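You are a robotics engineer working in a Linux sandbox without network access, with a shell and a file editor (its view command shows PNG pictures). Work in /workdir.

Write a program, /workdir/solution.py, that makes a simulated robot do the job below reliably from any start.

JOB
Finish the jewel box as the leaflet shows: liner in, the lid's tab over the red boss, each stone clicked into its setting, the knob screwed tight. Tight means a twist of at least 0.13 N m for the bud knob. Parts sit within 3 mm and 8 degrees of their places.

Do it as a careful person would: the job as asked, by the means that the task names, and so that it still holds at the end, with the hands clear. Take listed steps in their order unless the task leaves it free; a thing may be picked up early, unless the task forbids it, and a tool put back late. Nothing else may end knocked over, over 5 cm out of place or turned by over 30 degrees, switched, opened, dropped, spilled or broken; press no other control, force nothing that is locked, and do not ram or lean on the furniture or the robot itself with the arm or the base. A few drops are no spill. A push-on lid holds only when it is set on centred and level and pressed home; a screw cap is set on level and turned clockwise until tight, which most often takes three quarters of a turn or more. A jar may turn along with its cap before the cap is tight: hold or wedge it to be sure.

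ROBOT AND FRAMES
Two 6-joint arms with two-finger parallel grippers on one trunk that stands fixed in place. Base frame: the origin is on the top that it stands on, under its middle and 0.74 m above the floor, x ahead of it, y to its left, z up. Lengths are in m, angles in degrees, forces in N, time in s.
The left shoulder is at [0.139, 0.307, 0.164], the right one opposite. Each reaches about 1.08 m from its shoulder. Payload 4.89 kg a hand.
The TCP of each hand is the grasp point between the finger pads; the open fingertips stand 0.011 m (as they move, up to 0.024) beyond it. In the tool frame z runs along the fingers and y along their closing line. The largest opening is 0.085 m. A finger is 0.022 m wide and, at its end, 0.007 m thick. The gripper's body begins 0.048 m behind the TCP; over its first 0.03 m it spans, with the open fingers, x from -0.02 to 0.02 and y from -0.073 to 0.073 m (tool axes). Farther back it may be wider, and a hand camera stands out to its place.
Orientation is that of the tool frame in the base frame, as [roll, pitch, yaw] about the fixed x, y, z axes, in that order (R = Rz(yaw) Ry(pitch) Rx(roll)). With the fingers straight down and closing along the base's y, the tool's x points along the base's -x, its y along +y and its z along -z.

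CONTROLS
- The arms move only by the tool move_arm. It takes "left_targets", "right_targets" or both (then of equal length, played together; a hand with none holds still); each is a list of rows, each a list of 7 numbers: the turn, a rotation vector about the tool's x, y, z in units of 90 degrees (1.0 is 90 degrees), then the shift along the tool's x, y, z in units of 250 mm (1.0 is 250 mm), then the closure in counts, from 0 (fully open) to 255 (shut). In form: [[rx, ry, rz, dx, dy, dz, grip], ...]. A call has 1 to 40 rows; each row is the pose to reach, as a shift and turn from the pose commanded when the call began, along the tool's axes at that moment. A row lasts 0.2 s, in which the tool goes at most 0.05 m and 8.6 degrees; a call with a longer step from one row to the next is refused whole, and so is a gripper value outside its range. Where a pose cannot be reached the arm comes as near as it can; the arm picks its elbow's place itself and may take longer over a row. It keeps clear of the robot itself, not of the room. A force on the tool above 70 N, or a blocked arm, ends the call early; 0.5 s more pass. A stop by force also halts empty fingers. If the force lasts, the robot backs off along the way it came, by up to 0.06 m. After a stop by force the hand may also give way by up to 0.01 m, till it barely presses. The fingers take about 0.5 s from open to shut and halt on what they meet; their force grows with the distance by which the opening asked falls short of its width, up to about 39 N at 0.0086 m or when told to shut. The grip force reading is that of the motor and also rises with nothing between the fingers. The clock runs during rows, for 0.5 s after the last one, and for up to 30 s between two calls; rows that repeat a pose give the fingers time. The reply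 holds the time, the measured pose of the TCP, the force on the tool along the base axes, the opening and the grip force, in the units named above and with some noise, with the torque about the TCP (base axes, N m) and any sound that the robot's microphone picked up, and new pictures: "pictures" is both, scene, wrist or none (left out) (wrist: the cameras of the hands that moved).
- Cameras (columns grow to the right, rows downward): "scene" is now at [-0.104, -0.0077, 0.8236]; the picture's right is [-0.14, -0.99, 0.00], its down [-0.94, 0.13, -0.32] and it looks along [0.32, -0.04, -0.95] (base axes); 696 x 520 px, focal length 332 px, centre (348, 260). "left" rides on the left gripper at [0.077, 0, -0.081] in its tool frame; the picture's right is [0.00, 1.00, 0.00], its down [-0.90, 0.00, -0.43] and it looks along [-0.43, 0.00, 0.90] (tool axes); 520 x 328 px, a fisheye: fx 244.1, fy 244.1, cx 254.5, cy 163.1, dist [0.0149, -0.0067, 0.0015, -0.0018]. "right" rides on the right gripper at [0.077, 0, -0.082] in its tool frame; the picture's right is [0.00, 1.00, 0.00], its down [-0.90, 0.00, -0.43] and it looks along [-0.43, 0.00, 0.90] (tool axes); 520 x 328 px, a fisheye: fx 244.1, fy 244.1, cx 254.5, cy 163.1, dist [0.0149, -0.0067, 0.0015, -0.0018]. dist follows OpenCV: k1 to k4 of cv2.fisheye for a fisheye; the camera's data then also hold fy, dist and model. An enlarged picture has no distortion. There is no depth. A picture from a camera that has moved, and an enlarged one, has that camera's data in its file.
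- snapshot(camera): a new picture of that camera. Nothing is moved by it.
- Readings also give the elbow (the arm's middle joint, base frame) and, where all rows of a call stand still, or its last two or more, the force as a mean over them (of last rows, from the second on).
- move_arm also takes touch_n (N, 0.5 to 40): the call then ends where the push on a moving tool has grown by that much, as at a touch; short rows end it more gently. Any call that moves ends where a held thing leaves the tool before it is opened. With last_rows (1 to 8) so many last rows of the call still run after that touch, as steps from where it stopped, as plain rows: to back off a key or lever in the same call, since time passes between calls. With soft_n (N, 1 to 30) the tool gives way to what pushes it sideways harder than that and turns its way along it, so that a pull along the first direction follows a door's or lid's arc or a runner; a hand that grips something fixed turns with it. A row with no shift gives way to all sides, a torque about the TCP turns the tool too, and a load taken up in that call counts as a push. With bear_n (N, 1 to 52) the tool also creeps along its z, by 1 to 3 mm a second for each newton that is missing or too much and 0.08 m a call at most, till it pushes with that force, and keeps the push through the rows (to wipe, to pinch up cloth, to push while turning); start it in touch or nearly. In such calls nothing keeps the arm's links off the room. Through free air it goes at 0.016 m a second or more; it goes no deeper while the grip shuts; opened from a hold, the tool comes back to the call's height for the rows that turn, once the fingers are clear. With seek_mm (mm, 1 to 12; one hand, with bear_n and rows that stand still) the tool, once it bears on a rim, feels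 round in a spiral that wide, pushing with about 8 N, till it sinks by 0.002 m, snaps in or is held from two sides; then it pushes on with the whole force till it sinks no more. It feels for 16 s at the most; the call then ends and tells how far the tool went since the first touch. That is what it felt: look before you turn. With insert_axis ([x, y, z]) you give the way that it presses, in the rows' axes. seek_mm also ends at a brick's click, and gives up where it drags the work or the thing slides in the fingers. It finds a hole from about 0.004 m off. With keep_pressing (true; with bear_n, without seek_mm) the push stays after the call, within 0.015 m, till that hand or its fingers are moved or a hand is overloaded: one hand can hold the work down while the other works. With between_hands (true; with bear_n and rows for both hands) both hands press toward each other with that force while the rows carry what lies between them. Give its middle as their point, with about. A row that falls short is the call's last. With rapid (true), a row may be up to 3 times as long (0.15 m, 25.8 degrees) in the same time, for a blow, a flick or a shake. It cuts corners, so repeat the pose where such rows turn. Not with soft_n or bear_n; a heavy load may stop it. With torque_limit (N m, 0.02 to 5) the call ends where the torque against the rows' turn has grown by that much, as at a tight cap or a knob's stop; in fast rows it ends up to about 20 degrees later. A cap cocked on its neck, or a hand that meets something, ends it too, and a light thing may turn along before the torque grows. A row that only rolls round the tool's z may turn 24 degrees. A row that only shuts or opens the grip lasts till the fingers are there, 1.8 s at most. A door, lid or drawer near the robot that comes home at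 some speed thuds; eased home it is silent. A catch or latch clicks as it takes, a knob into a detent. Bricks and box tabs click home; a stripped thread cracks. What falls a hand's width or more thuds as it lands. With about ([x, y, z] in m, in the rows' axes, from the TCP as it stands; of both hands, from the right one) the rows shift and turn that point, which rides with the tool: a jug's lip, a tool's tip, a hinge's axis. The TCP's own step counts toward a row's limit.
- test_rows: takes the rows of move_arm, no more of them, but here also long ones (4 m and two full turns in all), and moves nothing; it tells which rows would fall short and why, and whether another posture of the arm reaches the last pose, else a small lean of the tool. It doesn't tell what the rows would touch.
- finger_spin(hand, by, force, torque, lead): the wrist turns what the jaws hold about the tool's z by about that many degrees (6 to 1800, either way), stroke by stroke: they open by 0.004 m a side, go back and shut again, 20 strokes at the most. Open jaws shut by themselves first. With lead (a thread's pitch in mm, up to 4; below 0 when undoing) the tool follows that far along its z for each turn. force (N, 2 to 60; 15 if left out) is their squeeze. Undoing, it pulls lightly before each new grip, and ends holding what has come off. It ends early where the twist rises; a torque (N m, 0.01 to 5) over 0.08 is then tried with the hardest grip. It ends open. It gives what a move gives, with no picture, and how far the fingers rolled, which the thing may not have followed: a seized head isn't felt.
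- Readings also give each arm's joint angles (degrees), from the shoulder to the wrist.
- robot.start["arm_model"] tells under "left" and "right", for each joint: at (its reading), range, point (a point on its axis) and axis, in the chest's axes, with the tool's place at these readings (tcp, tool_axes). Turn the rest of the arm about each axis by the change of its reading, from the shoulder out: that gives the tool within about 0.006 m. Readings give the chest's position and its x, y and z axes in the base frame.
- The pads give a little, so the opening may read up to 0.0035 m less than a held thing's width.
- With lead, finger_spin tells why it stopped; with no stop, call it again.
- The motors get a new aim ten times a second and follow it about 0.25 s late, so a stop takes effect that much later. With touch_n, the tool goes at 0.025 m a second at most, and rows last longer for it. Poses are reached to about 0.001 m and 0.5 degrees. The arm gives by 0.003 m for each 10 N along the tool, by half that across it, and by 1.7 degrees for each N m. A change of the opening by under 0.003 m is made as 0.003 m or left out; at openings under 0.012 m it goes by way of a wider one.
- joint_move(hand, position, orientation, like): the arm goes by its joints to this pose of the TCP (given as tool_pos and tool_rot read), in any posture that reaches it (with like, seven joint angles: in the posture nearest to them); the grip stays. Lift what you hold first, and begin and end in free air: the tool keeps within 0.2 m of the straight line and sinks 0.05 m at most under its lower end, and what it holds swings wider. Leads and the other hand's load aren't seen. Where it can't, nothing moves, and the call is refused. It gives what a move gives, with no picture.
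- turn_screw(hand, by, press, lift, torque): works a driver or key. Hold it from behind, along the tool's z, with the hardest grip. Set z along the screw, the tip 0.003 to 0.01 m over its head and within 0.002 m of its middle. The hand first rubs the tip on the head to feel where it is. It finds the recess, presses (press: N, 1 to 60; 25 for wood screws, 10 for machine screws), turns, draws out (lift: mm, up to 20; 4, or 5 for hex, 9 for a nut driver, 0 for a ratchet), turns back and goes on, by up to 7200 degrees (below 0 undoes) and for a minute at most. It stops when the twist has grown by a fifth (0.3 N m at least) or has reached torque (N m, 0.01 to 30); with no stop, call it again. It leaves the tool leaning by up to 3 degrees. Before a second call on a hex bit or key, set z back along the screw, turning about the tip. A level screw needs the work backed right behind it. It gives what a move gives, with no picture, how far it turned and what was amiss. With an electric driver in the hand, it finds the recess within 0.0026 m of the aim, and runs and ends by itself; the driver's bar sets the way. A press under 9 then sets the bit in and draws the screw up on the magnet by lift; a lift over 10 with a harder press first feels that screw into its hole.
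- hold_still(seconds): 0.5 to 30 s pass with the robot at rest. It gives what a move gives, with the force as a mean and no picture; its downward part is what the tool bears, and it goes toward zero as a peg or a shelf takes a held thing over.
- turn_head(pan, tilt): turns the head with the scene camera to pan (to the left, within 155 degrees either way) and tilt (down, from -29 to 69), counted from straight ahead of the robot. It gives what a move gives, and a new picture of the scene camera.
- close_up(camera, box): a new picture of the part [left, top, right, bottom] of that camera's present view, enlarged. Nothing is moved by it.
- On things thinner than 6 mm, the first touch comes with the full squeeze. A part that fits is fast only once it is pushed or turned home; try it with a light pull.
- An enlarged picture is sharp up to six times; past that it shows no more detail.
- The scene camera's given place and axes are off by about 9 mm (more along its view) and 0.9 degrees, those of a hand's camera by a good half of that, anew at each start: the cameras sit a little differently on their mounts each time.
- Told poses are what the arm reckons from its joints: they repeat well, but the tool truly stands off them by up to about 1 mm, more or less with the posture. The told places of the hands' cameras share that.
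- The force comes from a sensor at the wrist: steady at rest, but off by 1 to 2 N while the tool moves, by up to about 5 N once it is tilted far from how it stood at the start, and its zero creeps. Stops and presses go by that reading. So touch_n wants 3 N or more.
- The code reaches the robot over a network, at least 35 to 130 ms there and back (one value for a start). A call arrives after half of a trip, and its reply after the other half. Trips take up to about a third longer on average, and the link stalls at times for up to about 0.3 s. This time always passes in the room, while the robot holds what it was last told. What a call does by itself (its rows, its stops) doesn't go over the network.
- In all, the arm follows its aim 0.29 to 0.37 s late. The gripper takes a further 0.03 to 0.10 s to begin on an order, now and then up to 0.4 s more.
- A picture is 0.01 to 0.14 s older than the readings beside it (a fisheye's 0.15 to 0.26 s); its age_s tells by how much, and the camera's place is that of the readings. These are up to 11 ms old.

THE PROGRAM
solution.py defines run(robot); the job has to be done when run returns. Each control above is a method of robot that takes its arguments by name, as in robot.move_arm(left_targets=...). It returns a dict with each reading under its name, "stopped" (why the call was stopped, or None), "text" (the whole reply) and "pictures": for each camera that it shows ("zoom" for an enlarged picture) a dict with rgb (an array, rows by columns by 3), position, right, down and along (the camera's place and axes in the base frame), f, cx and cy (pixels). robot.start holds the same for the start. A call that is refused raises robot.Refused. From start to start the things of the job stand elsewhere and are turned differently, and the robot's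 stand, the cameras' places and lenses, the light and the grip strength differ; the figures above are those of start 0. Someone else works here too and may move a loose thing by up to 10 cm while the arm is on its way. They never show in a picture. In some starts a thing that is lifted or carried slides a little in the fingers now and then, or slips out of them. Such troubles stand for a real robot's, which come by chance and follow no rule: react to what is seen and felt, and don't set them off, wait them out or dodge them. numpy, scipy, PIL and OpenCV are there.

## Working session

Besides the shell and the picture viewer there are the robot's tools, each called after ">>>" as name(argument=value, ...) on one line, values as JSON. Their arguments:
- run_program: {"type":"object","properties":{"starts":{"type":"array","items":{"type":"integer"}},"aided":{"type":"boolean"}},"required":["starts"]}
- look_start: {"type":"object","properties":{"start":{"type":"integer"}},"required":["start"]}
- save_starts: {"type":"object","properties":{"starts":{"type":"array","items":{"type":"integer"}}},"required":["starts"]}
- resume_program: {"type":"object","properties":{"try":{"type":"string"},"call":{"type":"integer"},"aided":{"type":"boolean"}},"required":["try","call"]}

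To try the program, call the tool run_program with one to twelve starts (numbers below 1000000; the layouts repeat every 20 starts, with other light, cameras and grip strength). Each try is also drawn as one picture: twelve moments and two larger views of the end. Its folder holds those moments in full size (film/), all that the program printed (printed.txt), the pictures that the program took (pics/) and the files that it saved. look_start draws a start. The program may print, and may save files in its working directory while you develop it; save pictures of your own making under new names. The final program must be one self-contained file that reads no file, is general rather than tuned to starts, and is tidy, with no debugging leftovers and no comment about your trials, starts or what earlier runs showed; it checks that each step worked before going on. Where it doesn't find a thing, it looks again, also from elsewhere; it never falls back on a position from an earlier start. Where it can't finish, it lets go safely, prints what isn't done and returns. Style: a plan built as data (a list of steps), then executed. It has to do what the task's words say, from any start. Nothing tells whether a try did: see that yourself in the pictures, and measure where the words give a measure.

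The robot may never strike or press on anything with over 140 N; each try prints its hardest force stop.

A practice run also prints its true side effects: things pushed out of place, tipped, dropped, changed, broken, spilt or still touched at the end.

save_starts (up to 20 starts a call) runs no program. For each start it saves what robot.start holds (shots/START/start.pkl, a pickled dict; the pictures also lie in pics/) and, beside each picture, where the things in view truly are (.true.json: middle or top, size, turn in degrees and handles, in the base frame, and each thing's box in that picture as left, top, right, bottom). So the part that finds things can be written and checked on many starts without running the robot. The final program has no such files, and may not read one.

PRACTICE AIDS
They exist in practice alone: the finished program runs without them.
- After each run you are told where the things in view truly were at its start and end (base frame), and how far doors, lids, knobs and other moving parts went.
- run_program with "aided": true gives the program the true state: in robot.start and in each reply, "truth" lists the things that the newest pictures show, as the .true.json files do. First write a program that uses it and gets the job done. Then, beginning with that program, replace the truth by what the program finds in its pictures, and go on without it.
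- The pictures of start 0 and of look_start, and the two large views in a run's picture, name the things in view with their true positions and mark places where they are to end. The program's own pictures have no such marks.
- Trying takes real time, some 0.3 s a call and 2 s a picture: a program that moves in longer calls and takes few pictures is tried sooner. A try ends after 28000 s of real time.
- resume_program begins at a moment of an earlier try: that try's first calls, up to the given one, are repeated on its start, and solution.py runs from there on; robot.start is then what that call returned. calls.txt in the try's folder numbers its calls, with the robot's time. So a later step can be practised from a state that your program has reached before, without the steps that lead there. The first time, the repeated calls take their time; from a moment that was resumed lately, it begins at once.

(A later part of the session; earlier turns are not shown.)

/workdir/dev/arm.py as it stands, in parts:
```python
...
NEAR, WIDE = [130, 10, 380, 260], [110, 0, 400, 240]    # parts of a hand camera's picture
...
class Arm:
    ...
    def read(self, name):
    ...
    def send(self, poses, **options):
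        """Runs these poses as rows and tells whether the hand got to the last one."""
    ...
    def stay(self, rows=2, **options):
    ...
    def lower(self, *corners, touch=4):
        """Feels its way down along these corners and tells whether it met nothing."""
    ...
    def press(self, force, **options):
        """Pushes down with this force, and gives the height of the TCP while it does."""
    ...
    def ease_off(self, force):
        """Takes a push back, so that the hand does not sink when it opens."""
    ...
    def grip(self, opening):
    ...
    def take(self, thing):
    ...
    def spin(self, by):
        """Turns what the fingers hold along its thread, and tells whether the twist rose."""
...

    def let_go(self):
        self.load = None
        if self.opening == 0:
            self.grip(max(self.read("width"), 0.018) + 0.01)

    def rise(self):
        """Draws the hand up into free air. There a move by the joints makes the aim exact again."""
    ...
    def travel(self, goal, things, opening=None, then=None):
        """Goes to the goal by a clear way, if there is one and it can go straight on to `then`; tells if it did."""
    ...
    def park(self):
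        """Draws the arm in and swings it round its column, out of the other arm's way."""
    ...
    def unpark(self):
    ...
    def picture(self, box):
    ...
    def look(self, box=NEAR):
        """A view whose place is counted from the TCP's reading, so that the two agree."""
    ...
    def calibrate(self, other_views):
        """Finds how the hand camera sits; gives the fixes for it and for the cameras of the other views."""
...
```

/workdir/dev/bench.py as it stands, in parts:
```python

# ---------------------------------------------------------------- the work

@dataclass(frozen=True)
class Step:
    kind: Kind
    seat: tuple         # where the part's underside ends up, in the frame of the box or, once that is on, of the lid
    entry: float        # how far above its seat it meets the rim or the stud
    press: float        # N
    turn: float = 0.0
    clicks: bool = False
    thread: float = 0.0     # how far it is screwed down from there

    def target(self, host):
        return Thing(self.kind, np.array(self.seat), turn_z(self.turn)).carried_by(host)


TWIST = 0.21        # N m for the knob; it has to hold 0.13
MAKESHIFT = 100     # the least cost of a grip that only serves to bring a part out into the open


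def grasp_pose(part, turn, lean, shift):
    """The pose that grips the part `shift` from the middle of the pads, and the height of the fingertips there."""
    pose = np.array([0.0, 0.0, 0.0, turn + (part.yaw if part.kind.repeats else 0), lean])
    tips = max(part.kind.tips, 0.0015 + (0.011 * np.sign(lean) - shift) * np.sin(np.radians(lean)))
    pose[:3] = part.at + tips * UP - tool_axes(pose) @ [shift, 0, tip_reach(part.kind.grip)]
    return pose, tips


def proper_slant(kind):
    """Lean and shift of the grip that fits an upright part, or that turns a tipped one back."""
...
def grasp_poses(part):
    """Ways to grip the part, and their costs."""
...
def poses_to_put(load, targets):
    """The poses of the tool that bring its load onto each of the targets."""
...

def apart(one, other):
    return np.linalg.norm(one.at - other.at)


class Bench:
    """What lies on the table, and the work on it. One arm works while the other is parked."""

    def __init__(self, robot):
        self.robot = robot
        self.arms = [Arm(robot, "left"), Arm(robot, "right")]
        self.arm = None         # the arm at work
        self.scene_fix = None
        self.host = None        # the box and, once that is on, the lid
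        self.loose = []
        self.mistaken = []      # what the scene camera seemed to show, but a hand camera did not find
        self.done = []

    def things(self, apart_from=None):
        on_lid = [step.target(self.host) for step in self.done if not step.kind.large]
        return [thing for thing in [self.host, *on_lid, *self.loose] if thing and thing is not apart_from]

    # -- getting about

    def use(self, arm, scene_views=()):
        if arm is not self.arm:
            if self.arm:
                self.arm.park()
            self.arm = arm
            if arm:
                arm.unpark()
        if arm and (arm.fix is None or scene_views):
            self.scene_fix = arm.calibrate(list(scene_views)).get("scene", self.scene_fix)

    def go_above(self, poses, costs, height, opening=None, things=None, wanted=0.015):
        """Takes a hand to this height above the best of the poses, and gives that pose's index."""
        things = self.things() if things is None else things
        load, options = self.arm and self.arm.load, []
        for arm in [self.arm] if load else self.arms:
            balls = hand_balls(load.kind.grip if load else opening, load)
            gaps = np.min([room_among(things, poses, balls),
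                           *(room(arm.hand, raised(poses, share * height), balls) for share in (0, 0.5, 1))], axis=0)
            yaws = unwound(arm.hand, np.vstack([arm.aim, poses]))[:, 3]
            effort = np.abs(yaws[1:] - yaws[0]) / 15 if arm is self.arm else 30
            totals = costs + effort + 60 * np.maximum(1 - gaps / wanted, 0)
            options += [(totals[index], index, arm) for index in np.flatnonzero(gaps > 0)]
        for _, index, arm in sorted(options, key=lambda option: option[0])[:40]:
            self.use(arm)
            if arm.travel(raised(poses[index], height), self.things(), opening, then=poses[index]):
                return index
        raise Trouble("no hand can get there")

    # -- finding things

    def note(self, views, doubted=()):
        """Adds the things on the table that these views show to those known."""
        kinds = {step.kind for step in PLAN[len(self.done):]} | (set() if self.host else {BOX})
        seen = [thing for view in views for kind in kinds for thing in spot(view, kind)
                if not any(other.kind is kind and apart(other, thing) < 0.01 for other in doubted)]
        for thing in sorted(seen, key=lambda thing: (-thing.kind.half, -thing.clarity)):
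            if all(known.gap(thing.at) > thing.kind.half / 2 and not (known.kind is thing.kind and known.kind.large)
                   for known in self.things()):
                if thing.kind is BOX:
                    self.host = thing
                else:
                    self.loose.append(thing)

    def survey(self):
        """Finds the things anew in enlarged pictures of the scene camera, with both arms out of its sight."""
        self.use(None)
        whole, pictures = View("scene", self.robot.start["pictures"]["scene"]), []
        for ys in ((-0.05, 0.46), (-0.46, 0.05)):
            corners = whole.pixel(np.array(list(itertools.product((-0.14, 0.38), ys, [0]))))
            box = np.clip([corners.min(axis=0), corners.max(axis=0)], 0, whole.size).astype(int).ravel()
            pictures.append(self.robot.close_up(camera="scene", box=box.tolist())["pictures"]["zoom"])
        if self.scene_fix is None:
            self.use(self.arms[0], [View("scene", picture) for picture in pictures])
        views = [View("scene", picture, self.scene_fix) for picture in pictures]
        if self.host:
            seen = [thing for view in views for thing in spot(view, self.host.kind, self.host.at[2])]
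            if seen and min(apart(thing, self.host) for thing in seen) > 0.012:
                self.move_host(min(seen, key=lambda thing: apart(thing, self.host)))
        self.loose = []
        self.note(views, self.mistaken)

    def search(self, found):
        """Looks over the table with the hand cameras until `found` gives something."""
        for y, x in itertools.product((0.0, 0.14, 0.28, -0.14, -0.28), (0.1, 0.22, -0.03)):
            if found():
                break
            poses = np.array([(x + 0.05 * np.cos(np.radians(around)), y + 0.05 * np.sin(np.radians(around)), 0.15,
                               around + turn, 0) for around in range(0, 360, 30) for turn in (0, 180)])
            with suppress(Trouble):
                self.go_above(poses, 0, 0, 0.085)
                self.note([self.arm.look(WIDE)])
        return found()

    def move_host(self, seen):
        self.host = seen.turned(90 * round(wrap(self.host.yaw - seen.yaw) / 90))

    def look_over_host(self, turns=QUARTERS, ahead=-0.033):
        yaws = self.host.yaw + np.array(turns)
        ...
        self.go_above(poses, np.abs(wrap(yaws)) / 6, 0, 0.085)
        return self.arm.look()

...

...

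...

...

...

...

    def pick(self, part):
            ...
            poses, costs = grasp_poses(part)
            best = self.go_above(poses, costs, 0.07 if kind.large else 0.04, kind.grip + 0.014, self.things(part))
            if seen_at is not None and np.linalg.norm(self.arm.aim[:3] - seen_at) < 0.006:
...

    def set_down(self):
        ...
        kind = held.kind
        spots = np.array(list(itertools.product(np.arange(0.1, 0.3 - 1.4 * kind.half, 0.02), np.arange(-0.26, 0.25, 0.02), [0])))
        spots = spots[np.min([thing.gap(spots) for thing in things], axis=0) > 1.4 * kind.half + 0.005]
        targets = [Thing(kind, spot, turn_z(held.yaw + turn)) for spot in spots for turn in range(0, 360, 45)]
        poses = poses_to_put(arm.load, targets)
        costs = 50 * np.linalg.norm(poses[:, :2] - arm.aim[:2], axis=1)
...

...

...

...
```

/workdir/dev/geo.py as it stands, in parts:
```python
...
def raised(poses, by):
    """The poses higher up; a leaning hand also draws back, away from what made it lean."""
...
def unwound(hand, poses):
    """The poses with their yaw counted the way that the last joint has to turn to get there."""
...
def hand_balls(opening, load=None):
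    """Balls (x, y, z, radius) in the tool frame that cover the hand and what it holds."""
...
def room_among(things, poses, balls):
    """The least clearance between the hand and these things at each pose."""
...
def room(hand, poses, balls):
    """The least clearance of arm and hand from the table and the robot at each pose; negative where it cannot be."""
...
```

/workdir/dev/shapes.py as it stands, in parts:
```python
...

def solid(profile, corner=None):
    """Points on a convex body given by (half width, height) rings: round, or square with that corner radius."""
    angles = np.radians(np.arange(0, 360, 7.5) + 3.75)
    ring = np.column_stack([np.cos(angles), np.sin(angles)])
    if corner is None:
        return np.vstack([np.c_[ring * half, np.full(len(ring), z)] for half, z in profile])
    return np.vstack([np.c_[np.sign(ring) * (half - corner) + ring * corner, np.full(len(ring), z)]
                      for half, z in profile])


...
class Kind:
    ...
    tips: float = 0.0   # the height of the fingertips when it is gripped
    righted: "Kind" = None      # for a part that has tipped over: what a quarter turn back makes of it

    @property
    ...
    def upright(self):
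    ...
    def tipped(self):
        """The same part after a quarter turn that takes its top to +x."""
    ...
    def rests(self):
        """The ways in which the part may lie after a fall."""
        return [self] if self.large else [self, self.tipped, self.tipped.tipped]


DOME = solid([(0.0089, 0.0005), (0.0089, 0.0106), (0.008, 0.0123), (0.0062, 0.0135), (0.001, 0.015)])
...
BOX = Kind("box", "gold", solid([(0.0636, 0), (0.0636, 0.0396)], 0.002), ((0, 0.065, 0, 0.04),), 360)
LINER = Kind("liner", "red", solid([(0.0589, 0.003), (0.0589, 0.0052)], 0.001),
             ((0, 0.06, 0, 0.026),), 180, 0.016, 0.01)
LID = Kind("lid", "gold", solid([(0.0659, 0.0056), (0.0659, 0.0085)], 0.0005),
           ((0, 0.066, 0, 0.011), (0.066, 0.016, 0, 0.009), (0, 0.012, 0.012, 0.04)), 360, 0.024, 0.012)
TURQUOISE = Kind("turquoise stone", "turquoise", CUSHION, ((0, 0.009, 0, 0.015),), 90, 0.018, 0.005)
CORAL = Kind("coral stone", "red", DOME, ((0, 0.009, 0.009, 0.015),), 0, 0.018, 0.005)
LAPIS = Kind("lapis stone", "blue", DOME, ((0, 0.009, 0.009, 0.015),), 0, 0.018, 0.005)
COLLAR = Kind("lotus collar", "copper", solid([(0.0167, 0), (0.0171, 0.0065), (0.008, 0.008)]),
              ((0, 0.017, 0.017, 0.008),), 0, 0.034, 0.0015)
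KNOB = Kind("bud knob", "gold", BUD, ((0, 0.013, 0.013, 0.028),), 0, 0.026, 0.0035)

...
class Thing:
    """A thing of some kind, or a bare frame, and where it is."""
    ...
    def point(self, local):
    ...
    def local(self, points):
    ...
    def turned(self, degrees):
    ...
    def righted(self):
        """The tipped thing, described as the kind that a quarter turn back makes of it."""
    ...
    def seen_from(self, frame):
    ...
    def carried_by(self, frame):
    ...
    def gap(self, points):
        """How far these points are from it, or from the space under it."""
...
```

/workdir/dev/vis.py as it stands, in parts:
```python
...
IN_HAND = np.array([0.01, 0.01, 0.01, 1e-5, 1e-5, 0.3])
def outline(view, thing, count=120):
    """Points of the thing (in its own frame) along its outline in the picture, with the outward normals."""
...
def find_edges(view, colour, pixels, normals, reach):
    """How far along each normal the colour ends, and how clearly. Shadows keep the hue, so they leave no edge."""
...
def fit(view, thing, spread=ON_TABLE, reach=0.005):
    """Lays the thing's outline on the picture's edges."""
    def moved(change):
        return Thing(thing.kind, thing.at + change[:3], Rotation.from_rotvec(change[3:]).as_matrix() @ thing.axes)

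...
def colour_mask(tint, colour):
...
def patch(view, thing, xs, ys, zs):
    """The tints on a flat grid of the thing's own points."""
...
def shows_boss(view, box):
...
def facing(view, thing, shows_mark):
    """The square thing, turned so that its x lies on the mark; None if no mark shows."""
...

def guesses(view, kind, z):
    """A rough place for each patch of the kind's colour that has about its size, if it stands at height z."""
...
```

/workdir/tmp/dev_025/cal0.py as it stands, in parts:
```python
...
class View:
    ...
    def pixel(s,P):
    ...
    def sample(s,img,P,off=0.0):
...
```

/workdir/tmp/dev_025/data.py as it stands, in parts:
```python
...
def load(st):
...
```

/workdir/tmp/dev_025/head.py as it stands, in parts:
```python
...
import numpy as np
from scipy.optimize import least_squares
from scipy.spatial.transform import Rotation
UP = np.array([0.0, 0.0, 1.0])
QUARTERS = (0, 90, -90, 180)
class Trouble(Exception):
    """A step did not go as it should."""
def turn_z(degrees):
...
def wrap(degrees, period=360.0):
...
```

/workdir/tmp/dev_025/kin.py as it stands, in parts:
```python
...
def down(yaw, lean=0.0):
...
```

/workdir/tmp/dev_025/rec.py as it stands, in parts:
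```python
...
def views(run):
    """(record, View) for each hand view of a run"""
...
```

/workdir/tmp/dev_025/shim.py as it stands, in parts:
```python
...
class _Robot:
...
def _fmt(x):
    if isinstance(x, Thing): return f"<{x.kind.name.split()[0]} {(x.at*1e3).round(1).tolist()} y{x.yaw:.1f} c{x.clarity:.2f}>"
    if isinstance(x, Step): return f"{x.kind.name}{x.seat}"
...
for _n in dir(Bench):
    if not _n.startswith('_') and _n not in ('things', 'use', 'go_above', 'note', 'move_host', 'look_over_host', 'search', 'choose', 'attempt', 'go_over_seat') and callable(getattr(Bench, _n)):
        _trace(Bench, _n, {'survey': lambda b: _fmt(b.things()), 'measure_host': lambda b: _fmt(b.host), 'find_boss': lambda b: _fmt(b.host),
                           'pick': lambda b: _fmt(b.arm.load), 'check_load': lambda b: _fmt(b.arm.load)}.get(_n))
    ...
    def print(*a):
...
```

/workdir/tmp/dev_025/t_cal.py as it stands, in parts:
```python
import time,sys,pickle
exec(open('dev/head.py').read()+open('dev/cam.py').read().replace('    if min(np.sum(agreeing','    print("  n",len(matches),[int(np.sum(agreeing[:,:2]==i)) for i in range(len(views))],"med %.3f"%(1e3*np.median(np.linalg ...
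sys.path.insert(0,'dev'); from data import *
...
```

View /workdir/tmp/m.png

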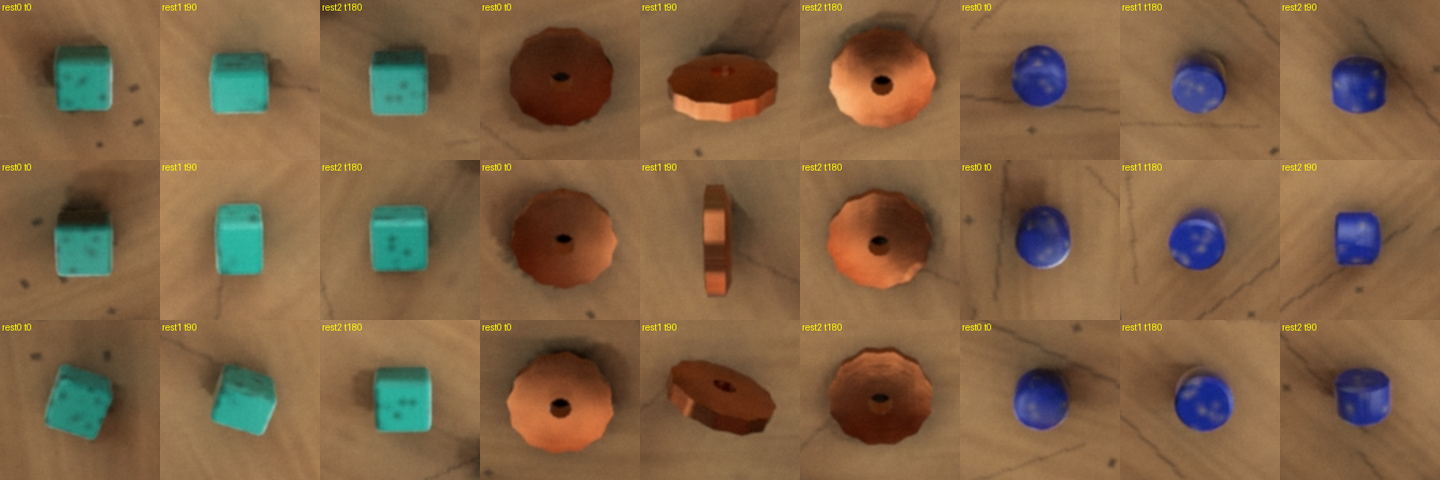

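```bash
cd /workdir && cat > tmp/t4.py <<'E'
import sys; sys.path.insert(0,'/workdir/dev')
from rec import *
tiles=[]
for v,get in views('/workdir/runs/028_start2'):
    if 'tag' in v and v['tag'][1]=='lotus collar':
        view=get(); near=min(v['truth'],key=lambda t:np.linalg.norm(np.array(t['centre'][:2])-v['tag'][2][:2]))
        u,w=view.pixel(np.array(near['centre'])).astype(int)
        tiles.append(Image.fromarray(view.picture['rgb']).crop((u-55,w-55,u+55,w+55)).resize((300,300),Image.BICUBIC)); print(view.picture['rgb'].shape)
o=Image.new('RGB',(1200,600))
for i,t in enumerate([tiles[0],tiles[1],tiles[2],tiles[4],tiles[6],tiles[7],tiles[8],tiles[5]]): o.paste(t,(300*(i%4),300*(i//4)))
o.save('/workdir/tmp/m.png')
E
python3 tmp/t4.py | head -1; python3 tmp/t3.py runs/028_start2 | cut -c1-130
```

```text
(520, 520, 3)
turquoise stone 0 yaw 65
    0 | [0.95, 0.76, 0.86] yaw 66 spread 0.6
    1 | [0.49, 0.62, 0.39] yaw 144 spread 3.9 | [0.49, 0.58, 0.42] yaw -37 spread 4.0
    2 | [0.92, 0.76, 0.87] yaw 66 spread 0.8
turquoise stone 90 yaw -132
    0 | [0.73, 0.47, 0.53] yaw 50 spread 3.2
    1 | [0.95, 1.0, 0.79] yaw 48 spread 0.9 | [0.96, 1.0, 0.78] yaw -132 spread 0.9
    2 | [0.68, 0.47, 0.53] yaw 49 spread 1.5
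turquoise stone 180 yaw -151
    0 | [0.99, 1.0, 0.88] yaw 29 spread 0.5
    1 | [0.59, 0.47, 0.58] yaw 30 spread 2.5 | [0.58, 0.47, 0.59] yaw -151 spread 2.3
    2 | [0.98, 1.0, 0.92] yaw 29 spread 0.7
lotus collar 0 yaw -16
    0 | [0.86, 0.91, 0.64] yaw -6 spread 0.1
    1 | [0.24, 0.21, 0.23] yaw 24 spread 2.8 | [0.22, 0.24, 0.2] yaw -136 spread 3.9
    2 | [0.8, 0.8, 0.62] yaw 6 spread 0.7
lotus collar 90 yaw 159
    0 | [0.16, 0.12, 0.18] yaw -1 spread 8.2
    1 | [0.6, 0.72, 0.56] yaw -24 spread 2.9 | [0.57, 0.75, 0.47] yaw 156 spread 2.4
    2 | [0.12, 0.09, 0.13] yaw 0 spread 7.3
lotus collar 180 yaw 156
    0 | [0.64, 0.86, 0.83] yaw -5 spread 1.5
    1 | [0.24, 0.2, 0.21] yaw -148 spread 5.8 | [0.12, 0.24, 0.23] yaw 55 spread 6.3
    2 | [0.58, 0.79, 0.79] yaw 7 spread 1.9
lapis stone 0 yaw -1
    0 | [0.96, 0.97, 0.9] yaw -4 spread 0.6
    1 | [0.58, 0.51, 0.64] yaw 11 spread 3.8 | [0.56, 0.47, 0.62] yaw -177 spread 3.5
    2 | [0.96, 0.97, 0.92] yaw 8 spread 4.3
lapis stone 180 yaw -138
    0 | [0.68, 0.74, 0.62] yaw 1 spread 2.9
    1 | [0.58, 0.46, 0.56] yaw -138 spread 1.1 | [0.57, 0.48, 0.53] yaw -0 spread 2.2
    2 | [0.68, 0.73, 0.64] yaw 10 spread 1.5
lapis stone 90 yaw -134
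    0 | [0.7, 0.62, 0.72] yaw -18 spread 2.7
    1 | [0.91, 0.89, 0.88] yaw -135 spread 0.9 | [0.79, 0.6, 0.81] yaw 45 spread 1.7
    2 | [0.63, 0.62, 0.62] yaw -15 spread 1.5
```

View /workdir/tmp/m.png

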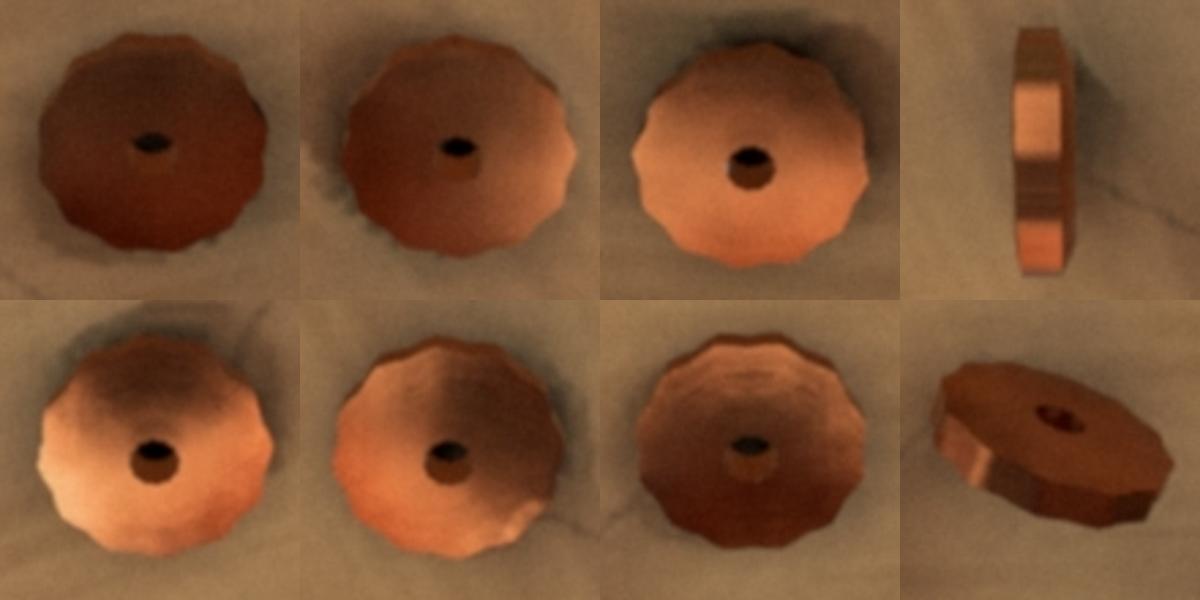

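```bash
cd /workdir && cat > tmp/t5.py <<'E'
import sys; sys.path.insert(0,'/workdir/dev')
from rec import *
def phase(view,t):
    a=np.radians(np.arange(0,360,2.5)); ring=np.c_[np.cos(a),np.sin(a),0*a]
    px=view.pixel(t.at+ring*0.0168+0.007*UP); n=view.pixel(t.at+ring*0.0178+0.007*UP)-px; n/=np.linalg.norm(n,axis=1,keepdims=True)
    off,st=find_edges(view,'copper',px,n,4)
    w=np.clip(st/0.15,0,1); off=off-np.convolve(np.r_[off[-6:],off,off[:5]],np.ones(12)/12,'valid')
    c=(w*off*np.exp(12j*a)).sum()/len(a)
    return np.degrees(np.angle(c))/12, abs(c)
for run in ['022_start1','022_start2','023_start17','025_start14','025_start18','028_start2']:
    out=[]
    for v,get in views('/workdir/runs/'+run):
        for t in v['truth'] or []:
            if t['name']=='lotus collar' and t['tilt']<5 and np.linalg.norm(np.array(t['centre'][:2])-v['tool'][0][:2])<0.04 and v['tool'][0][2]-t['centre'][2]<0.08:
                view=get(); th=fit(view,Thing(COLLAR,np.array(t['centre'])-0.004*UP,np.eye(3)))
                p,m=phase(view,th); out.append(f"z{t['centre'][2]:.3f} yaw{t['yaw']:.0f} d{wrap(p-t['yaw'],30):.0f}({m:.2f})")
    print(run,' | '.join(out))
E
python3 tmp/t5.py; ls start0/pics; python3 -c "
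import json,glob
f=glob.glob('shots/0/pics/*scene*.true.json')[0]
d=json.load(open(f)); print([ (t['name'],t.get('yaw')) for t in (d if isinstance(d,list) else d.get('things',d))][:30])" | cut -c1-900
```

```text
022_start1 z0.004 yaw71 d0(0.41) | z0.004 yaw69 d0(0.49) | z0.004 yaw69 d-0(0.22) | z0.004 yaw69 d-2(0.35) | z0.104 yaw114 d-1(0.39) | z0.061 yaw114 d3(0.13) | z0.061 yaw114 d3(0.12) | z0.061 yaw112 d-0(0.14)
022_start2 z0.004 yaw93 d0(0.27) | z0.004 yaw93 d0(0.45) | z0.105 yaw93 d0(0.37) | z0.061 yaw93 d-0(0.15) | z0.061 yaw93 d6(0.17) | z0.061 yaw93 d2(0.13)
023_start17 z0.004 yaw87 d-0(0.35) | z0.004 yaw90 d2(0.33) | z0.105 yaw-179 d-2(0.25) | z0.061 yaw-179 d2(0.18) | z0.061 yaw-179 d0(0.18) | z0.061 yaw177 d-2(0.17)
025_start14 z0.004 yaw65 d-1(0.14) | z0.004 yaw65 d0(0.40) | z0.104 yaw65 d1(0.34) | z0.061 yaw73 d-1(0.21) | z0.061 yaw73 d1(0.30) | z0.061 yaw73 d3(0.22)
025_start18 z0.004 yaw83 d0(0.17) | z0.004 yaw82 d-1(0.24) | z0.004 yaw127 d0(0.23) | z0.004 yaw127 d0(0.27) | z0.105 yaw157 d1(0.36) | z0.061 yaw157 d2(0.08) | z0.061 yaw157 d-10(0.18) | z0.061 yaw157 d6(0.05)
028_start2 z0.004 yaw100 d-0(0.30) | z0.004 yaw100 d1(0.32) | z0.004 yaw56 d0(0.29) | z0.004 yaw56 d0(0.31) | z0.004 yaw56 d0(0.21)
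000_left.json
000_left.png
000_right.json
000_right.png
000_scene.json
000_scene.png
[('velvet liner', 77.0), ('jewel box lid', 89.0), ('lotus collar', 120.0), ('square turquoise stone', 81.0), ('square turquoise stone', 99.0), ('square turquoise stone', 128.0), ('square turquoise stone', 133.0), ('round coral stone', 78.0), ('round coral stone', 118.0), ('round lapis stone', 52.0), ('round lapis stone', 120.0), ('bud knob', 73.0), ('jewel box', 90.0)]
```

```bash
cd /workdir && python3 - <<'E'
def sub(f,a,b):
    s=open(f).read(); assert s.count(a)==1,(f,a,s.count(a)); open(f,'w').write(s.replace(a,b))
S='dev/shapes.py'
sub(S,'''    righted: "Kind" = None      # for a part that has tipped over: what a quarter turn back makes of it
''','''    ways: int = 1       # how many ways of lying a picture can tell apart: upright, on its side, upside down
    righted: "Kind" = None  # for a part that has tipped over: what a quarter turn back makes of it
''')
sub(S,'''        """The ways in which the part may lie after a fall."""
        return [self] if self.large else [self, self.tipped, self.tipped.tipped]
''','''        return [self.upright, self.upright.tipped, self.upright.tipped.tipped][:self.ways]
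''')
sub(S,'90, 0.018, 0.005)','90, 0.018, 0.005, 2)')
sub(S,'"red", DOME, ((0, 0.009, 0.009, 0.015),), 0, 0.018, 0.005)','"red", DOME, ((0, 0.009, 0.009, 0.015),), 0, 0.018, 0.005, 3)')
sub(S,'"blue", DOME, ((0, 0.009, 0.009, 0.015),), 0, 0.018, 0.005)','"blue", DOME, ((0, 0.009, 0.009, 0.015),), 0, 0.018, 0.005, 3)')
sub(S,'0, 0.034, 0.0015)','0, 0.034, 0.0015, 2)')
sub(S,'0, 0.026, 0.0035)','0, 0.026, 0.0035, 2)')
V='dev/vis.py'
s=open(V).read()
i=s.index('def guesses(')
s=s[:i]+'''def with_petal_ahead(view, collar):
    """The collar, turned so that its x lies on one of its twelve petals."""
    angles = np.arange(0, 360, 2.5)
    pixels, beyond = (view.pixel(collar.point(ring(angles) * radius + 0.007 * UP)) for radius in (0.0168, 0.0178))
    normals = (beyond - pixels) / np.linalg.norm(beyond - pixels, axis=1, keepdims=True)
    offset, strength = find_edges(view, collar.kind.colour, pixels, normals, 4)
    ripple = (offset - uniform_filter1d(offset, 12, mode="wrap")) * np.clip(strength / 0.15, 0, 1)
    return collar.turned(np.angle(ripple @ np.exp(12j * np.radians(angles)), deg=True) / 12)


def guesses(view, kind, z):
    """A rough place for each patch of the kind's colour that has about its size, if it stands at height z."""
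    mask = colour_mask(view.tint, kind.colour) | (kind is BOX and colour_mask(view.tint, LINER.colour))
    closing = np.ones((7, 7) if kind.upright in (LINER, COLLAR) else (3, 3))
    mask = cv2.morphologyEx(mask.astype(np.uint8), cv2.MORPH_CLOSE, closing)
    for blob in cv2.findContours(mask, cv2.RETR_LIST, cv2.CHAIN_APPROX_NONE)[0]:
        hull = cv2.convexHull(blob)[:, 0]
        if len(hull) < 4 or cv2.contourArea(blob, oriented=True) > 0:
            continue
        level = z + kind.top * (1 if kind.upright.repeats else 0.5)
        (x, y), _, angle = cv2.minAreaRect(np.float32(view.level(hull, level)[:, :2] * 1000))
        for turn in [0] if kind.large else range(0, kind.repeats or 1, 30):
            thing = Thing(kind, np.array([x / 1000, y / 1000, z]), turn_z(angle + turn))
            drawn = cv2.convexHull(np.float32(view.pixel(thing.point(kind.body))))
            if 0.65 < cv2.contourArea(hull) / cv2.contourArea(drawn) < 1.5:
                yield thing


def on_wood(view, thing):
    around = ring(np.arange(0, 360, 5)) * (1.45 * thing.kind.half + 0.008)
    return sample(view.wood, view.pixel(thing.point(around))[None]).mean() > 0.3


def looks_lined(view, thing):
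    middle = np.linspace(-0.03, 0.03, 13)
    return colour_mask(patch(view, thing, middle, middle, 0.01), LINER.colour).mean() > 0.6


def spot(view, kind, z=0.0):
    """All things of this kind that the picture shows standing at height z; some more than once."""
    for guess in guesses(view, kind, z):
        thing = fit(view, guess, reach=0.003 + 0.08 * kind.half)
        if thing.clarity < (0.25 if kind.large else 0.45) or z == 0 and not on_wood(view, thing):
            continue
        if kind is LID:
            thing = not looks_lined(view, thing) and facing(view, thing, shows_tab)
        elif kind is LINER:
            thing = facing(view, thing, shows_ridge)
        if thing:
            yield thing


def settle(views, part):
    """The way of lying that agrees best with all these views; in doubt, the part's present one."""
    def follow(thing, favour=0.0):
        fits = list(itertools.accumulate(views, lambda last, view: fit(view, last, reach=0.004), initial=thing))[1:]
        scatter = max(apart(one, other) for one in fits for other in fits)
        return replace(fits[-1], clarity=np.mean([fitted.clarity for fitted in fits]) - 100 * scatter + favour)

    others = [follow(Thing(rest, part.at, turn_z(yaw))) for rest in part.kind.rests for yaw in range(0, rest.repeats or 1, 30)]
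    return clearest([follow(part, favour=0.08), *others])

'''
open(V,'w').write(s)
sub(S,'''def solid(profile, corner=None):
    """Points on a convex body given by (half width, height) rings: round, or square with that corner radius."""
    angles = np.radians(np.arange(0, 360, 7.5) + 3.75)
    ring = np.column_stack([np.cos(angles), np.sin(angles)])
    if corner is None:
        return np.vstack([np.c_[ring * half, np.full(len(ring), z)] for half, z in profile])
    return np.vstack([np.c_[np.sign(ring) * (half - corner) + ring * corner, np.full(len(ring), z)]
                      for half, z in profile])
''','''def ring(degrees):
    return np.stack([np.cos(np.radians(degrees)), np.sin(np.radians(degrees)), np.zeros(np.shape(degrees))], axis=-1)


def solid(profile, corner=None):
    """Points on a convex body given by (half width, height) rings: round, or square with that corner radius."""
    around = ring(np.arange(0, 360, 7.5) + 3.75)
    if corner is None:
        return np.vstack([around * half + z * UP for half, z in profile])
    return np.vstack([np.sign(around) * (half - corner) + around * corner + z * UP for half, z in profile])
''')
open(S,'a').write('''
def apart(one, other):
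    return np.linalg.norm(one.at - other.at)


def clearest(things):
    return max(things, key=lambda thing: thing.clarity, default=None)

''')
sub('dev/head.py','from scipy.optimize','from scipy.ndimage import uniform_filter1d\nfrom scipy.optimize')
sub('dev/arm.py','''    def let_go(self):
        self.load = None
        if self.opening == 0:
            self.grip(max(self.read("width"), 0.018) + 0.01)
''','''    def let_go(self, play=0.01):
        self.load = None
        if self.opening == 0:
            self.grip(max(self.read("width"), 0.018) + play)
''')
s=open('dev/bench.py').read()
grasp=s[s.index('def grasp_pose('):s.index('def apart(')]
open('dev/bench.py','w').write('''
# ---------------------------------------------------------------- the work

@dataclass(frozen=True)
class Step:
    kind: Kind
    seat: tuple         # where the part's underside ends up, in the frame of the box or, once that is on, of the lid
    turns: tuple = ()   # how it may be turned there; a round part, anyhow
    entry: float = 0.0  # how far above its seat it meets the rim or the stud
    press: float = 0.0  # N
    clicks: bool = False
    thread: float = 0.0     # how far it is screwed down from there
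    twist: float = 0.0      # N m, in a step that tightens a fitted part

    def __str__(self):
        return f"{'tighten' if self.twist else 'fit'} the {self.kind.name}"

    def target(self, host):
        return Thing(self.kind, np.array(self.seat), np.eye(3)).carried_by(host)


MAKESHIFT = 100     # the least cost of a grip that only serves to bring a part out into the open
PLAY = 0.014        # how much wider than a part the fingers open to take it


'''+grasp.replace('kind.grip + 0.014','kind.grip + PLAY')+'''class Bench:
    """What lies on the table, and the work on it. One arm works while the other is parked."""

    def __init__(self, robot, plan):
        self.robot = robot
        self.arms = [Arm(robot, "left"), Arm(robot, "right")]
        self.arm = None         # the arm at work
        self.scene_fix = None
        self.host = None        # the box and, once that is on, the lid; of no clarity while its place is in doubt
        self.loose = []
        self.mistaken = []      # what the scene camera seemed to show, but a hand camera did not find
        self.upset = set()      # kinds of which a part may have fallen or tipped over
        self.done, self.to_do = [], list(plan)

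    def things(self, apart_from=None):
        on_lid = [step.target(self.host) for step in self.done if not step.kind.large]
        return [thing for thing in [self.host, *on_lid, *self.loose] if thing and thing is not apart_from]

    def rests(self, kind):
        return kind.rests if kind.upright in self.upset else [kind]

    # -- getting about

    def use(self, arm, scene_views=()):
        if arm is not self.arm:
            if self.arm:
                self.arm.park()
            self.arm = arm
            if arm:
                arm.unpark()
        if arm and (arm.fix is None or scene_views):
            self.scene_fix = arm.calibrate(list(scene_views)).get("scene", self.scene_fix)

    def go_above(self, poses, costs, height, opening=None, things=None, wanted=0.015):
        """Takes a hand to this height above the best of the poses, and gives that pose's index."""
        things = self.things() if things is None else things
        load, options = self.arm and self.arm.load, []
        for arm in [self.arm] if load else self.arms:
            balls = hand_balls(load.kind.grip if load else opening, load)
            gaps = np.min([room_among(things, poses, balls),
                           *(room(arm.hand, raised(poses, share * height), balls) for share in (0, 0.5, 1))], axis=0)
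            yaws = unwound(arm.hand, np.vstack([arm.aim, poses]))[:, 3]
            effort = np.abs(yaws[1:] - yaws[0]) / 15 if arm is self.arm else 30
            totals = costs + effort + 60 * np.maximum(1 - gaps / wanted, 0)
            options += [(totals[index], index, arm) for index in np.flatnonzero(gaps > 0)]
        for _, index, arm in sorted(options, key=lambda option: option[0])[:40]:
            self.use(arm)
            if arm.travel(raised(poses[index], height), self.things(), opening, then=poses[index]):
                return index
        raise Trouble("no hand can get there")

    # -- finding things

    def note(self, views, doubted=()):
        """Adds the things on the table that these views show to those known."""
        host = self.host or Thing(BOX, np.zeros(3), np.eye(3))
        sought = {(rest, 0.0) for step in self.to_do for rest in self.rests(step.kind)} | {(host.kind, host.at[2])}
        seen = [thing for view in views for kind, z in sought for thing in spot(view, kind, z)
                if not any(other.kind is kind and apart(other, thing) < 0.01 for other in doubted)]
        known = self.things() if host.clarity else list(self.loose)
        # Large things go first, as small ones may be seen in them; a lid has also shown its tab.
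        for thing in sorted(seen, key=lambda thing: (-round(thing.kind.upright.half, 2) if not thing.kind.large else -1,
                                                     -thing.clarity - 0.25 * (thing.kind is LID))):
            if all(other.gap(thing.at) > thing.kind.half / 2 and not (other.kind is thing.kind and other.kind.large)
                   for other in known):
                known.append(thing)
                if thing.kind is host.kind:
                    self.move_host(thing)
                else:
                    self.loose.append(thing)

    def survey(self):
        """Finds the things anew in enlarged pictures of the scene camera, with both arms out of its sight."""
        self.use(None)
        whole, pictures = View("scene", self.robot.start["pictures"]["scene"]), []
        for ys in ((-0.05, 0.46), (-0.46, 0.05)):
            corners = whole.pixel(np.array(list(itertools.product((-0.14, 0.38), ys, [0]))))
            box = np.clip([corners.min(axis=0), corners.max(axis=0)], 0, whole.size).astype(int).ravel()
            pictures.append(self.robot.close_up(camera="scene", box=box.tolist())["pictures"]["zoom"])
        if self.scene_fix is None:
            self.use(self.arms[0], [View("scene", picture) for picture in pictures])
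        self.loose = []
        self.note([View("scene", picture, self.scene_fix) for picture in pictures], self.mistaken)

    def search(self, found):
        """Looks over the table with the hand cameras until `found` gives something."""
        for y, x in itertools.product((0.0, 0.14, 0.28, -0.14, -0.28), (0.1, 0.22, -0.03)):
            if found():
                break
            poses = np.array([[*([x, y, 0.15] + 0.05 * ring(around)), around + turn, 0]
                              for around in range(0, 360, 30) for turn in (0, 180)])
            with suppress(Trouble):
                self.go_above(poses, 0, 0, 0.085)
                self.note([self.arm.look(WIDE)])
        return found()

    def move_host(self, seen):
        self.host = seen.turned(90 * round(wrap(self.host.yaw - seen.yaw) / 90)) if self.host else seen

    def look_over_host(self, turns=QUARTERS, ahead=-0.033):
        yaws = self.host.yaw + np.array(turns)
        poses = np.array([[*(self.host.at + ring(yaw) * ahead)[:2], 0.125, yaw, 0] for yaw in yaws])
        self.go_above(poses, np.abs(wrap(yaws)) / 6, 0, 0.085)
        return self.arm.look()

    def measure_host(self):
        """Measures the box or the lid with the camera right over it, where no side wall blurs the outline."""
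        for _ in range(3):
            view, before = self.look_over_host(), self.host
            seen = clearest([fit(view, before), *spot(view, before.kind, before.at[2])])
            if seen.clarity < 0.33:
                break
            self.move_host(seen)
            if apart(seen, before) < 0.008:
                return view
        self.host = replace(self.host, clarity=0.0)
        raise Trouble(f"the {self.host.kind.name} is not where it was")

    def find_host(self):
        """Finds and measures the box or the lid. The box's frame is turned so that its x points to the red boss."""
        if not self.search(lambda: self.host and self.host.clarity) and not self.host:
            raise Trouble("the box is not to be seen")
        self.measure_host()
        if self.host.kind is BOX:
            *visible, hidden = sorted(QUARTERS, key=lambda turn: abs(wrap(self.host.yaw + turn)))
            showing = (turn for turn in visible
                       if shows_boss(self.look_over_host([turn], ahead=0.03), self.host.turned(turn)) > 0)
            self.host = self.host.turned(next(showing, hidden))

    def lying_about(self, kind):
        return sorted((thing for thing in self.loose if thing.kind.upright is kind), key=lambda thing: -thing.clarity)

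    def choose(self, kind, attempt):
        if not self.lying_about(kind):
            self.survey()
        parts = self.search(lambda: self.lying_about(kind))
        if not parts:
            raise Trouble(f"no {kind.name} is to be seen")
        return parts[attempt % len(parts)]

    def correct(self, part, seen):
        self.loose = [thing for thing in self.loose if thing is not part and apart(thing, seen) > 0.012] + [seen]
        return seen

    def measure_part(self, part, view):
        """Finds the part again in a picture of the hand that hovers over it."""
        seen = fit(view, part, reach=0.003)
        others = [thing for rest in (self.rests(part.kind) if seen.clarity < 0.4 else [part.kind])
                  for thing in spot(view, rest, part.at[2]) if part.at[2] == 0 or apart(thing, part) < 0.01]
        nearest = min(others, key=lambda thing: apart(thing, part), default=None)
        if nearest and (seen.clarity < 0.4 or not part.kind.righted and apart(nearest, part) < part.kind.half):
            seen = clearest([seen, *(thing for thing in others if apart(thing, nearest) < 0.008)])
        if seen.clarity < 0.4:
            self.loose.remove(part)
            self.mistaken.append(part)
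            raise Trouble(f"the {part.kind.name} is not where it was")
        return self.correct(part, seen)

    def inspect(self, part):
        """Looks at a small part from three sides to tell how it lies."""
        views, headings = [], []
        for _ in range(3):
            poses = raised(grasp_poses(part)[0], 0.04)
            novelty = np.min([np.abs(wrap(poses[:, 3] - heading, 180)) for heading in headings] or [0], axis=0)
            best = self.go_above(poses, 2 * np.abs(poses[:, 4]) - np.minimum(novelty, 60), 0, 0.06)
            headings.append(poses[best, 3])
            views.append(self.arm.look())
            if len(views) == 1:
                part = self.measure_part(part, views[0])
        return self.correct(part, settle(views, part))

    # -- handling parts

    def pick(self, part):
        """Grips the part; tells whether it is held the way that it can be fitted."""
        if len(self.rests(part.kind)) > 1:
            part = self.inspect(part)
        seen_at = None
        for _ in range(5):
            kind, (poses, costs) = part.kind, grasp_poses(part)
            things = self.things(part) if part.at[2] == 0 or not kind.large else []
            best = self.go_above(poses, costs, 0.07 if kind.large else 0.04, kind.grip + PLAY, things)
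            if seen_at is not None and np.linalg.norm(self.arm.aim[:3] - seen_at) < 0.006:
                break
            part, seen_at = self.measure_part(part, self.arm.look()), self.arm.aim[:3]
        arm = self.arm
        if not arm.lower(poses[best]):
            raise Trouble(f"the fingers met something beside the {kind.name}")
        arm.take(part)
        self.loose.remove(part)
        proper = costs[best] < MAKESHIFT and abs(arm.width - kind.grip) < 0.004
        if proper and kind.righted:
            arm.load = replace(part, axes=turn_z(arm.pose[3])).righted().seen_from(arm.tool)
        else:
            arm.load = fit(arm.look(), arm.held).seen_from(arm.tool)
        return proper and not kind.righted and part.at[2] == 0

    def set_down(self):
        """Puts the load on a free place in the open, where it can be gripped again, and lets go."""
        arm, held, things = self.arm, self.arm.held, self.things()
        kind = held.kind
        spots = np.array(list(itertools.product(np.arange(0.1, 0.3 - 1.4 * kind.half, 0.02), np.arange(-0.26, 0.25, 0.02), [0])))
        spots = spots[np.min([thing.gap(spots) for thing in things], axis=0) > 1.4 * kind.half + 0.005]
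        targets = [Thing(kind, spot, turn_z(held.yaw + turn)) for spot in spots for turn in range(0, 360, 45)]
        poses = poses_to_put(arm.load, targets)
        costs = 50 * np.linalg.norm(poses[:, :2] - arm.aim[:2], axis=1)
        if kind.righted:
            grips = np.array([grasp_pose(target, 0, *proper_slant(kind))[0] for target in targets])
            balls = hand_balls(kind.grip + PLAY)
            costs += MAKESHIFT * (np.minimum(room_among(things, grips, balls), room(arm.hand, grips, balls)) < 0.01)
        best = self.go_above(poses, costs, 0.03, wanted=0.03)
        arm.lower(poses[best], raised(poses[best], -0.015))
        self.loose.append(Thing(kind, arm.held.at * [1, 1, 0], turn_z(arm.held.yaw), 1.0))
        arm.let_go(0.02)
        arm.rise()
        return self.loose[-1]

    def fetch(self, part):
        """Takes the part up; if need be, it is first brought into the open and turned upright."""
        for _ in range(8):
            if self.pick(part):
                return
            part = self.set_down()
        raise Trouble(f"the {part.kind.name} cannot be gripped upright")

    def clear_host(self, step):
        """Takes a part that has fallen on the box or the lid off to the table."""
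        view, seat, kind = self.look_over_host(), step.target(self.host), step.kind
        floors = [seat.at[2], seat.at[2] + step.entry] if kind.large else [seat.at[2]]
        seen = [thing for rest in kind.rests for z in floors for thing in spot(view, rest, z)]
        part = clearest(thing for thing in seen + ([] if kind.large else [fit(view, seat)])
                        if thing.clarity > 0.45 and np.abs(self.host.local(thing.at)[:2]).max() < 0.064
                        and all(apart(thing, other) > 0.012 for other in self.things()[1:]))
        if part:
            self.loose.append(part)
            self.pick(part)
            return self.set_down()

    def check_load(self, view):
        held = self.arm.held
        seen = fit(view, held)
        sunk = held.kind.large and apart(fit(view, held, IN_HAND, 0.008), held) > 0.002
        if sunk or apart(seen, held) > 0.0012 or seen.clarity < 0.5 * held.clarity:
            raise Trouble(f"the {held.kind.name} slid in the fingers")
        self.arm.load = (with_petal_ahead(view, seen) if held.kind is COLLAR else seen).seen_from(self.arm.tool)

    def go_over_seat(self, step):
        """Takes the load above its seat, and gives the pose of the tool in which it is seated."""
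        turns = step.turns or np.array(QUARTERS) + self.arm.held.yaw - self.arm.pose[3]
        poses = poses_to_put(self.arm.load, [step.target(self.host).turned(turn) for turn in turns])
        return poses[self.go_above(poses, 0, step.entry + 0.02, things=[])]

    def put_in(self, step):
        arm = self.arm
        if step.kind.large:
            self.go_over_seat(step)
            self.check_load(arm.look())
        else:
            self.check_load(self.measure_host())
        seated = self.go_over_seat(step)
        arm.heard = ""
        arm.lower(raised(seated, -0.003), touch=3)
        self.press_home(step, seated[2])
        if step.thread:
            self.screw_down(seated[2] - step.thread)
        arm.let_go()
        if step.kind is LID:
            self.host = replace(step.target(self.host), clarity=1.0)

    def press_home(self, step, height):
        """Presses the load until it is down at this height of the TCP and, if it is to, has clicked."""
        arm = self.arm
        proud = arm.pose[2] - height
        if -0.004 < proud < step.entry + 0.003:
            proud = arm.press(step.press) - height
            if proud > 0.002 and not arm.heard:
                proud = arm.press(step.press, seek_mm=3) - height
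            if step.clicks and not arm.heard:
                arm.press(2.4 * step.press)
        if step.clicks and arm.heard:
            return
        if abs(proud) > 0.002:
            raise Trouble(f"the {step.kind.name} did not go home")
        if step.clicks:
            arm.load = replace(arm.load, kind=step.kind.tipped.tipped)
            raise Trouble(f"the {step.kind.name} went down without a click, as it does upside down")

    def screw_down(self, height):
        """Spins the load down its thread until it seats, which has to be at this height of the TCP."""
        arm = self.arm
        load, arm.load = arm.load, None
        if not any(arm.spin(1800) for _ in range(4)) or arm.pose[2] > height + 0.002:
            any(arm.spin(-1800) for _ in range(4))
            arm.grip(0)
            arm.load = load
            raise Trouble(f"the {load.kind.name} did not run down its thread")

    def tighten(self, step):
        """Grips the fitted part and twists it tight. The push keeps the box from turning along."""
        pose = raised(grasp_pose(step.target(self.host), 45, 0, 0)[0], 0.002)
        self.go_above(pose[None], 0, 0.04, step.kind.grip + PLAY, things=[])
        arm = self.arm
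        if not arm.lower(pose):
            raise Trouble(f"the fingers met something beside the {step.kind.name}")
        arm.stay(3)
        slack, twist = arm.read("moment")[2], 0.0
        arm.grip(0)
        for turn in range(2, 60, 2):
            arm.send(np.array([np.r_[arm.aim[:3], pose[3] - turn, 0]] * 3), bear_n=step.press)
            twist = arm.read("moment")[2] - slack
            if twist > step.twist:
                break
        arm.ease_off(step.press)
        arm.let_go()
        if twist <= step.twist:
            raise Trouble(f"the {step.kind.name} does not come tight")

    # -- steps

    def free_hand(self):
        """Empties the hand at work; gives what it set down."""
        if self.arm and self.arm.load:
            return self.set_down()
        if self.arm:
            self.arm.let_go()

    def attempt(self, step, number):
        part = self.free_hand()
        if not self.host or number and not part:
            self.survey()
            if self.host and number and len(self.lying_about(step.kind)) < sum(
                    other.kind is step.kind and not other.twist for other in self.to_do):
                part = self.clear_host(step)
        if number or not self.done:
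            self.find_host()
        if step.twist:
            self.tighten(step)
        else:
            self.fetch(part or self.choose(step.kind, number))
            self.put_in(step)
        self.done.append(self.to_do.pop(0))
        with suppress(Trouble):
            self.arm.rise()
            self.measure_host()

    def do(self, step):
        for number in range(8):
            try:
                return self.attempt(step, number)
            except (Trouble, self.robot.Refused) as trouble:
                print(f"To {step}: {trouble}.")
                self.upset.add(step.kind)
        raise Trouble(f"Could not {step}")


CLICK = dict(entry=0.004, press=20, clicks=True)
PLAN = [
    Step(LINER, (0, 0, 0.004), (90, -90), entry=0.036, press=6),
    Step(LID, (0, 0, 0.034), (0,), entry=0.007, press=15),
    *[Step(TURQUOISE, (x, y, 0.01), QUARTERS, **CLICK) for x in (0.045, -0.045) for y in (0.045, -0.045)],
    *[Step(CORAL, (x, 0, 0.01), **CLICK) for x in (0.045, -0.045)],
    *[Step(LAPIS, (0, y, 0.01), **CLICK) for y in (0.045, -0.045)],
    Step(COLLAR, (0, 0, 0.023), tuple(range(0, 360, 30)), entry=0.017, press=6),
    Step(KNOB, (0, 0, 0.0366), entry=0.004, press=4, thread=0.0056),
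    Step(KNOB, (0, 0, 0.031), press=15, twist=0.21),
]


def run(robot):
    bench = Bench(robot, PLAN)
    try:
        for arm in reversed(bench.arms):
            arm.park()
        for step in PLAN:
            bench.do(step)
    except (Trouble, robot.Refused) as trouble:
        print(f"{trouble}. Not done:", "; ".join(map(str, bench.to_do)))
    with suppress(Trouble, robot.Refused):
        bench.free_hand()
        bench.use(None)
''')
sub('dev/bench.py','''        spots = np.array(list(itertools.product(np.arange(0.1, 0.3 - 1.4 * kind.half, 0.02), np.arange(-0.26, 0.25, 0.02), [0])))
        spots = spots[np.min([thing.gap(spots) for thing in things], axis=0) > 1.4 * kind.half + 0.005]
        targets = [Thing(kind, spot, turn_z(held.yaw + turn)) for spot in spots for turn in range(0, 360, 45)]
''','''        xs, ys = np.arange(0.1, 0.3 - 1.4 * kind.half, 0.02), np.arange(-0.26, 0.25, 0.02)
        places = np.array(list(itertools.product(xs, ys, [0])))
        places = places[np.min([thing.gap(places) for thing in things], axis=0) > kind.half + 0.01]
        targets = [Thing(kind, place, turn_z(held.yaw + turn)) for place in places for turn in range(0, 360, 45)]
''')
sub('dev/bench.py','hand_balls(kind.grip + PLAY)','hand_balls(kind.grip + PLAY)')
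sub('dev/vis.py','''        return Thing(thing.kind, thing.at + change[:3], Rotation''','''        return Thing(thing.kind, thing.at + change[:3], Rotation''')
sub('dev/shim.py',"('things', 'use',","('things', 'rests', 'correct', 'lying_about', 'use',")
sub('dev/shim.py',"'find_boss'","'find_host'")
sub('dev/shim.py','''f"<{x.kind.name.split()[0]} ''','''f"<{x.kind.name.split()[0]}{'' if not x.kind.righted else '/' if not x.kind.righted.righted else '//'} ''')
E
grep -n "at\[2\] == 0" dev/bench.py | cut -c1-60
```

```text
210:                  for thing in spot(view, rest, part.at[
242:            things = self.things(part) if part.at[2] == 
257:        return proper and not kind.righted and part.at[2
```

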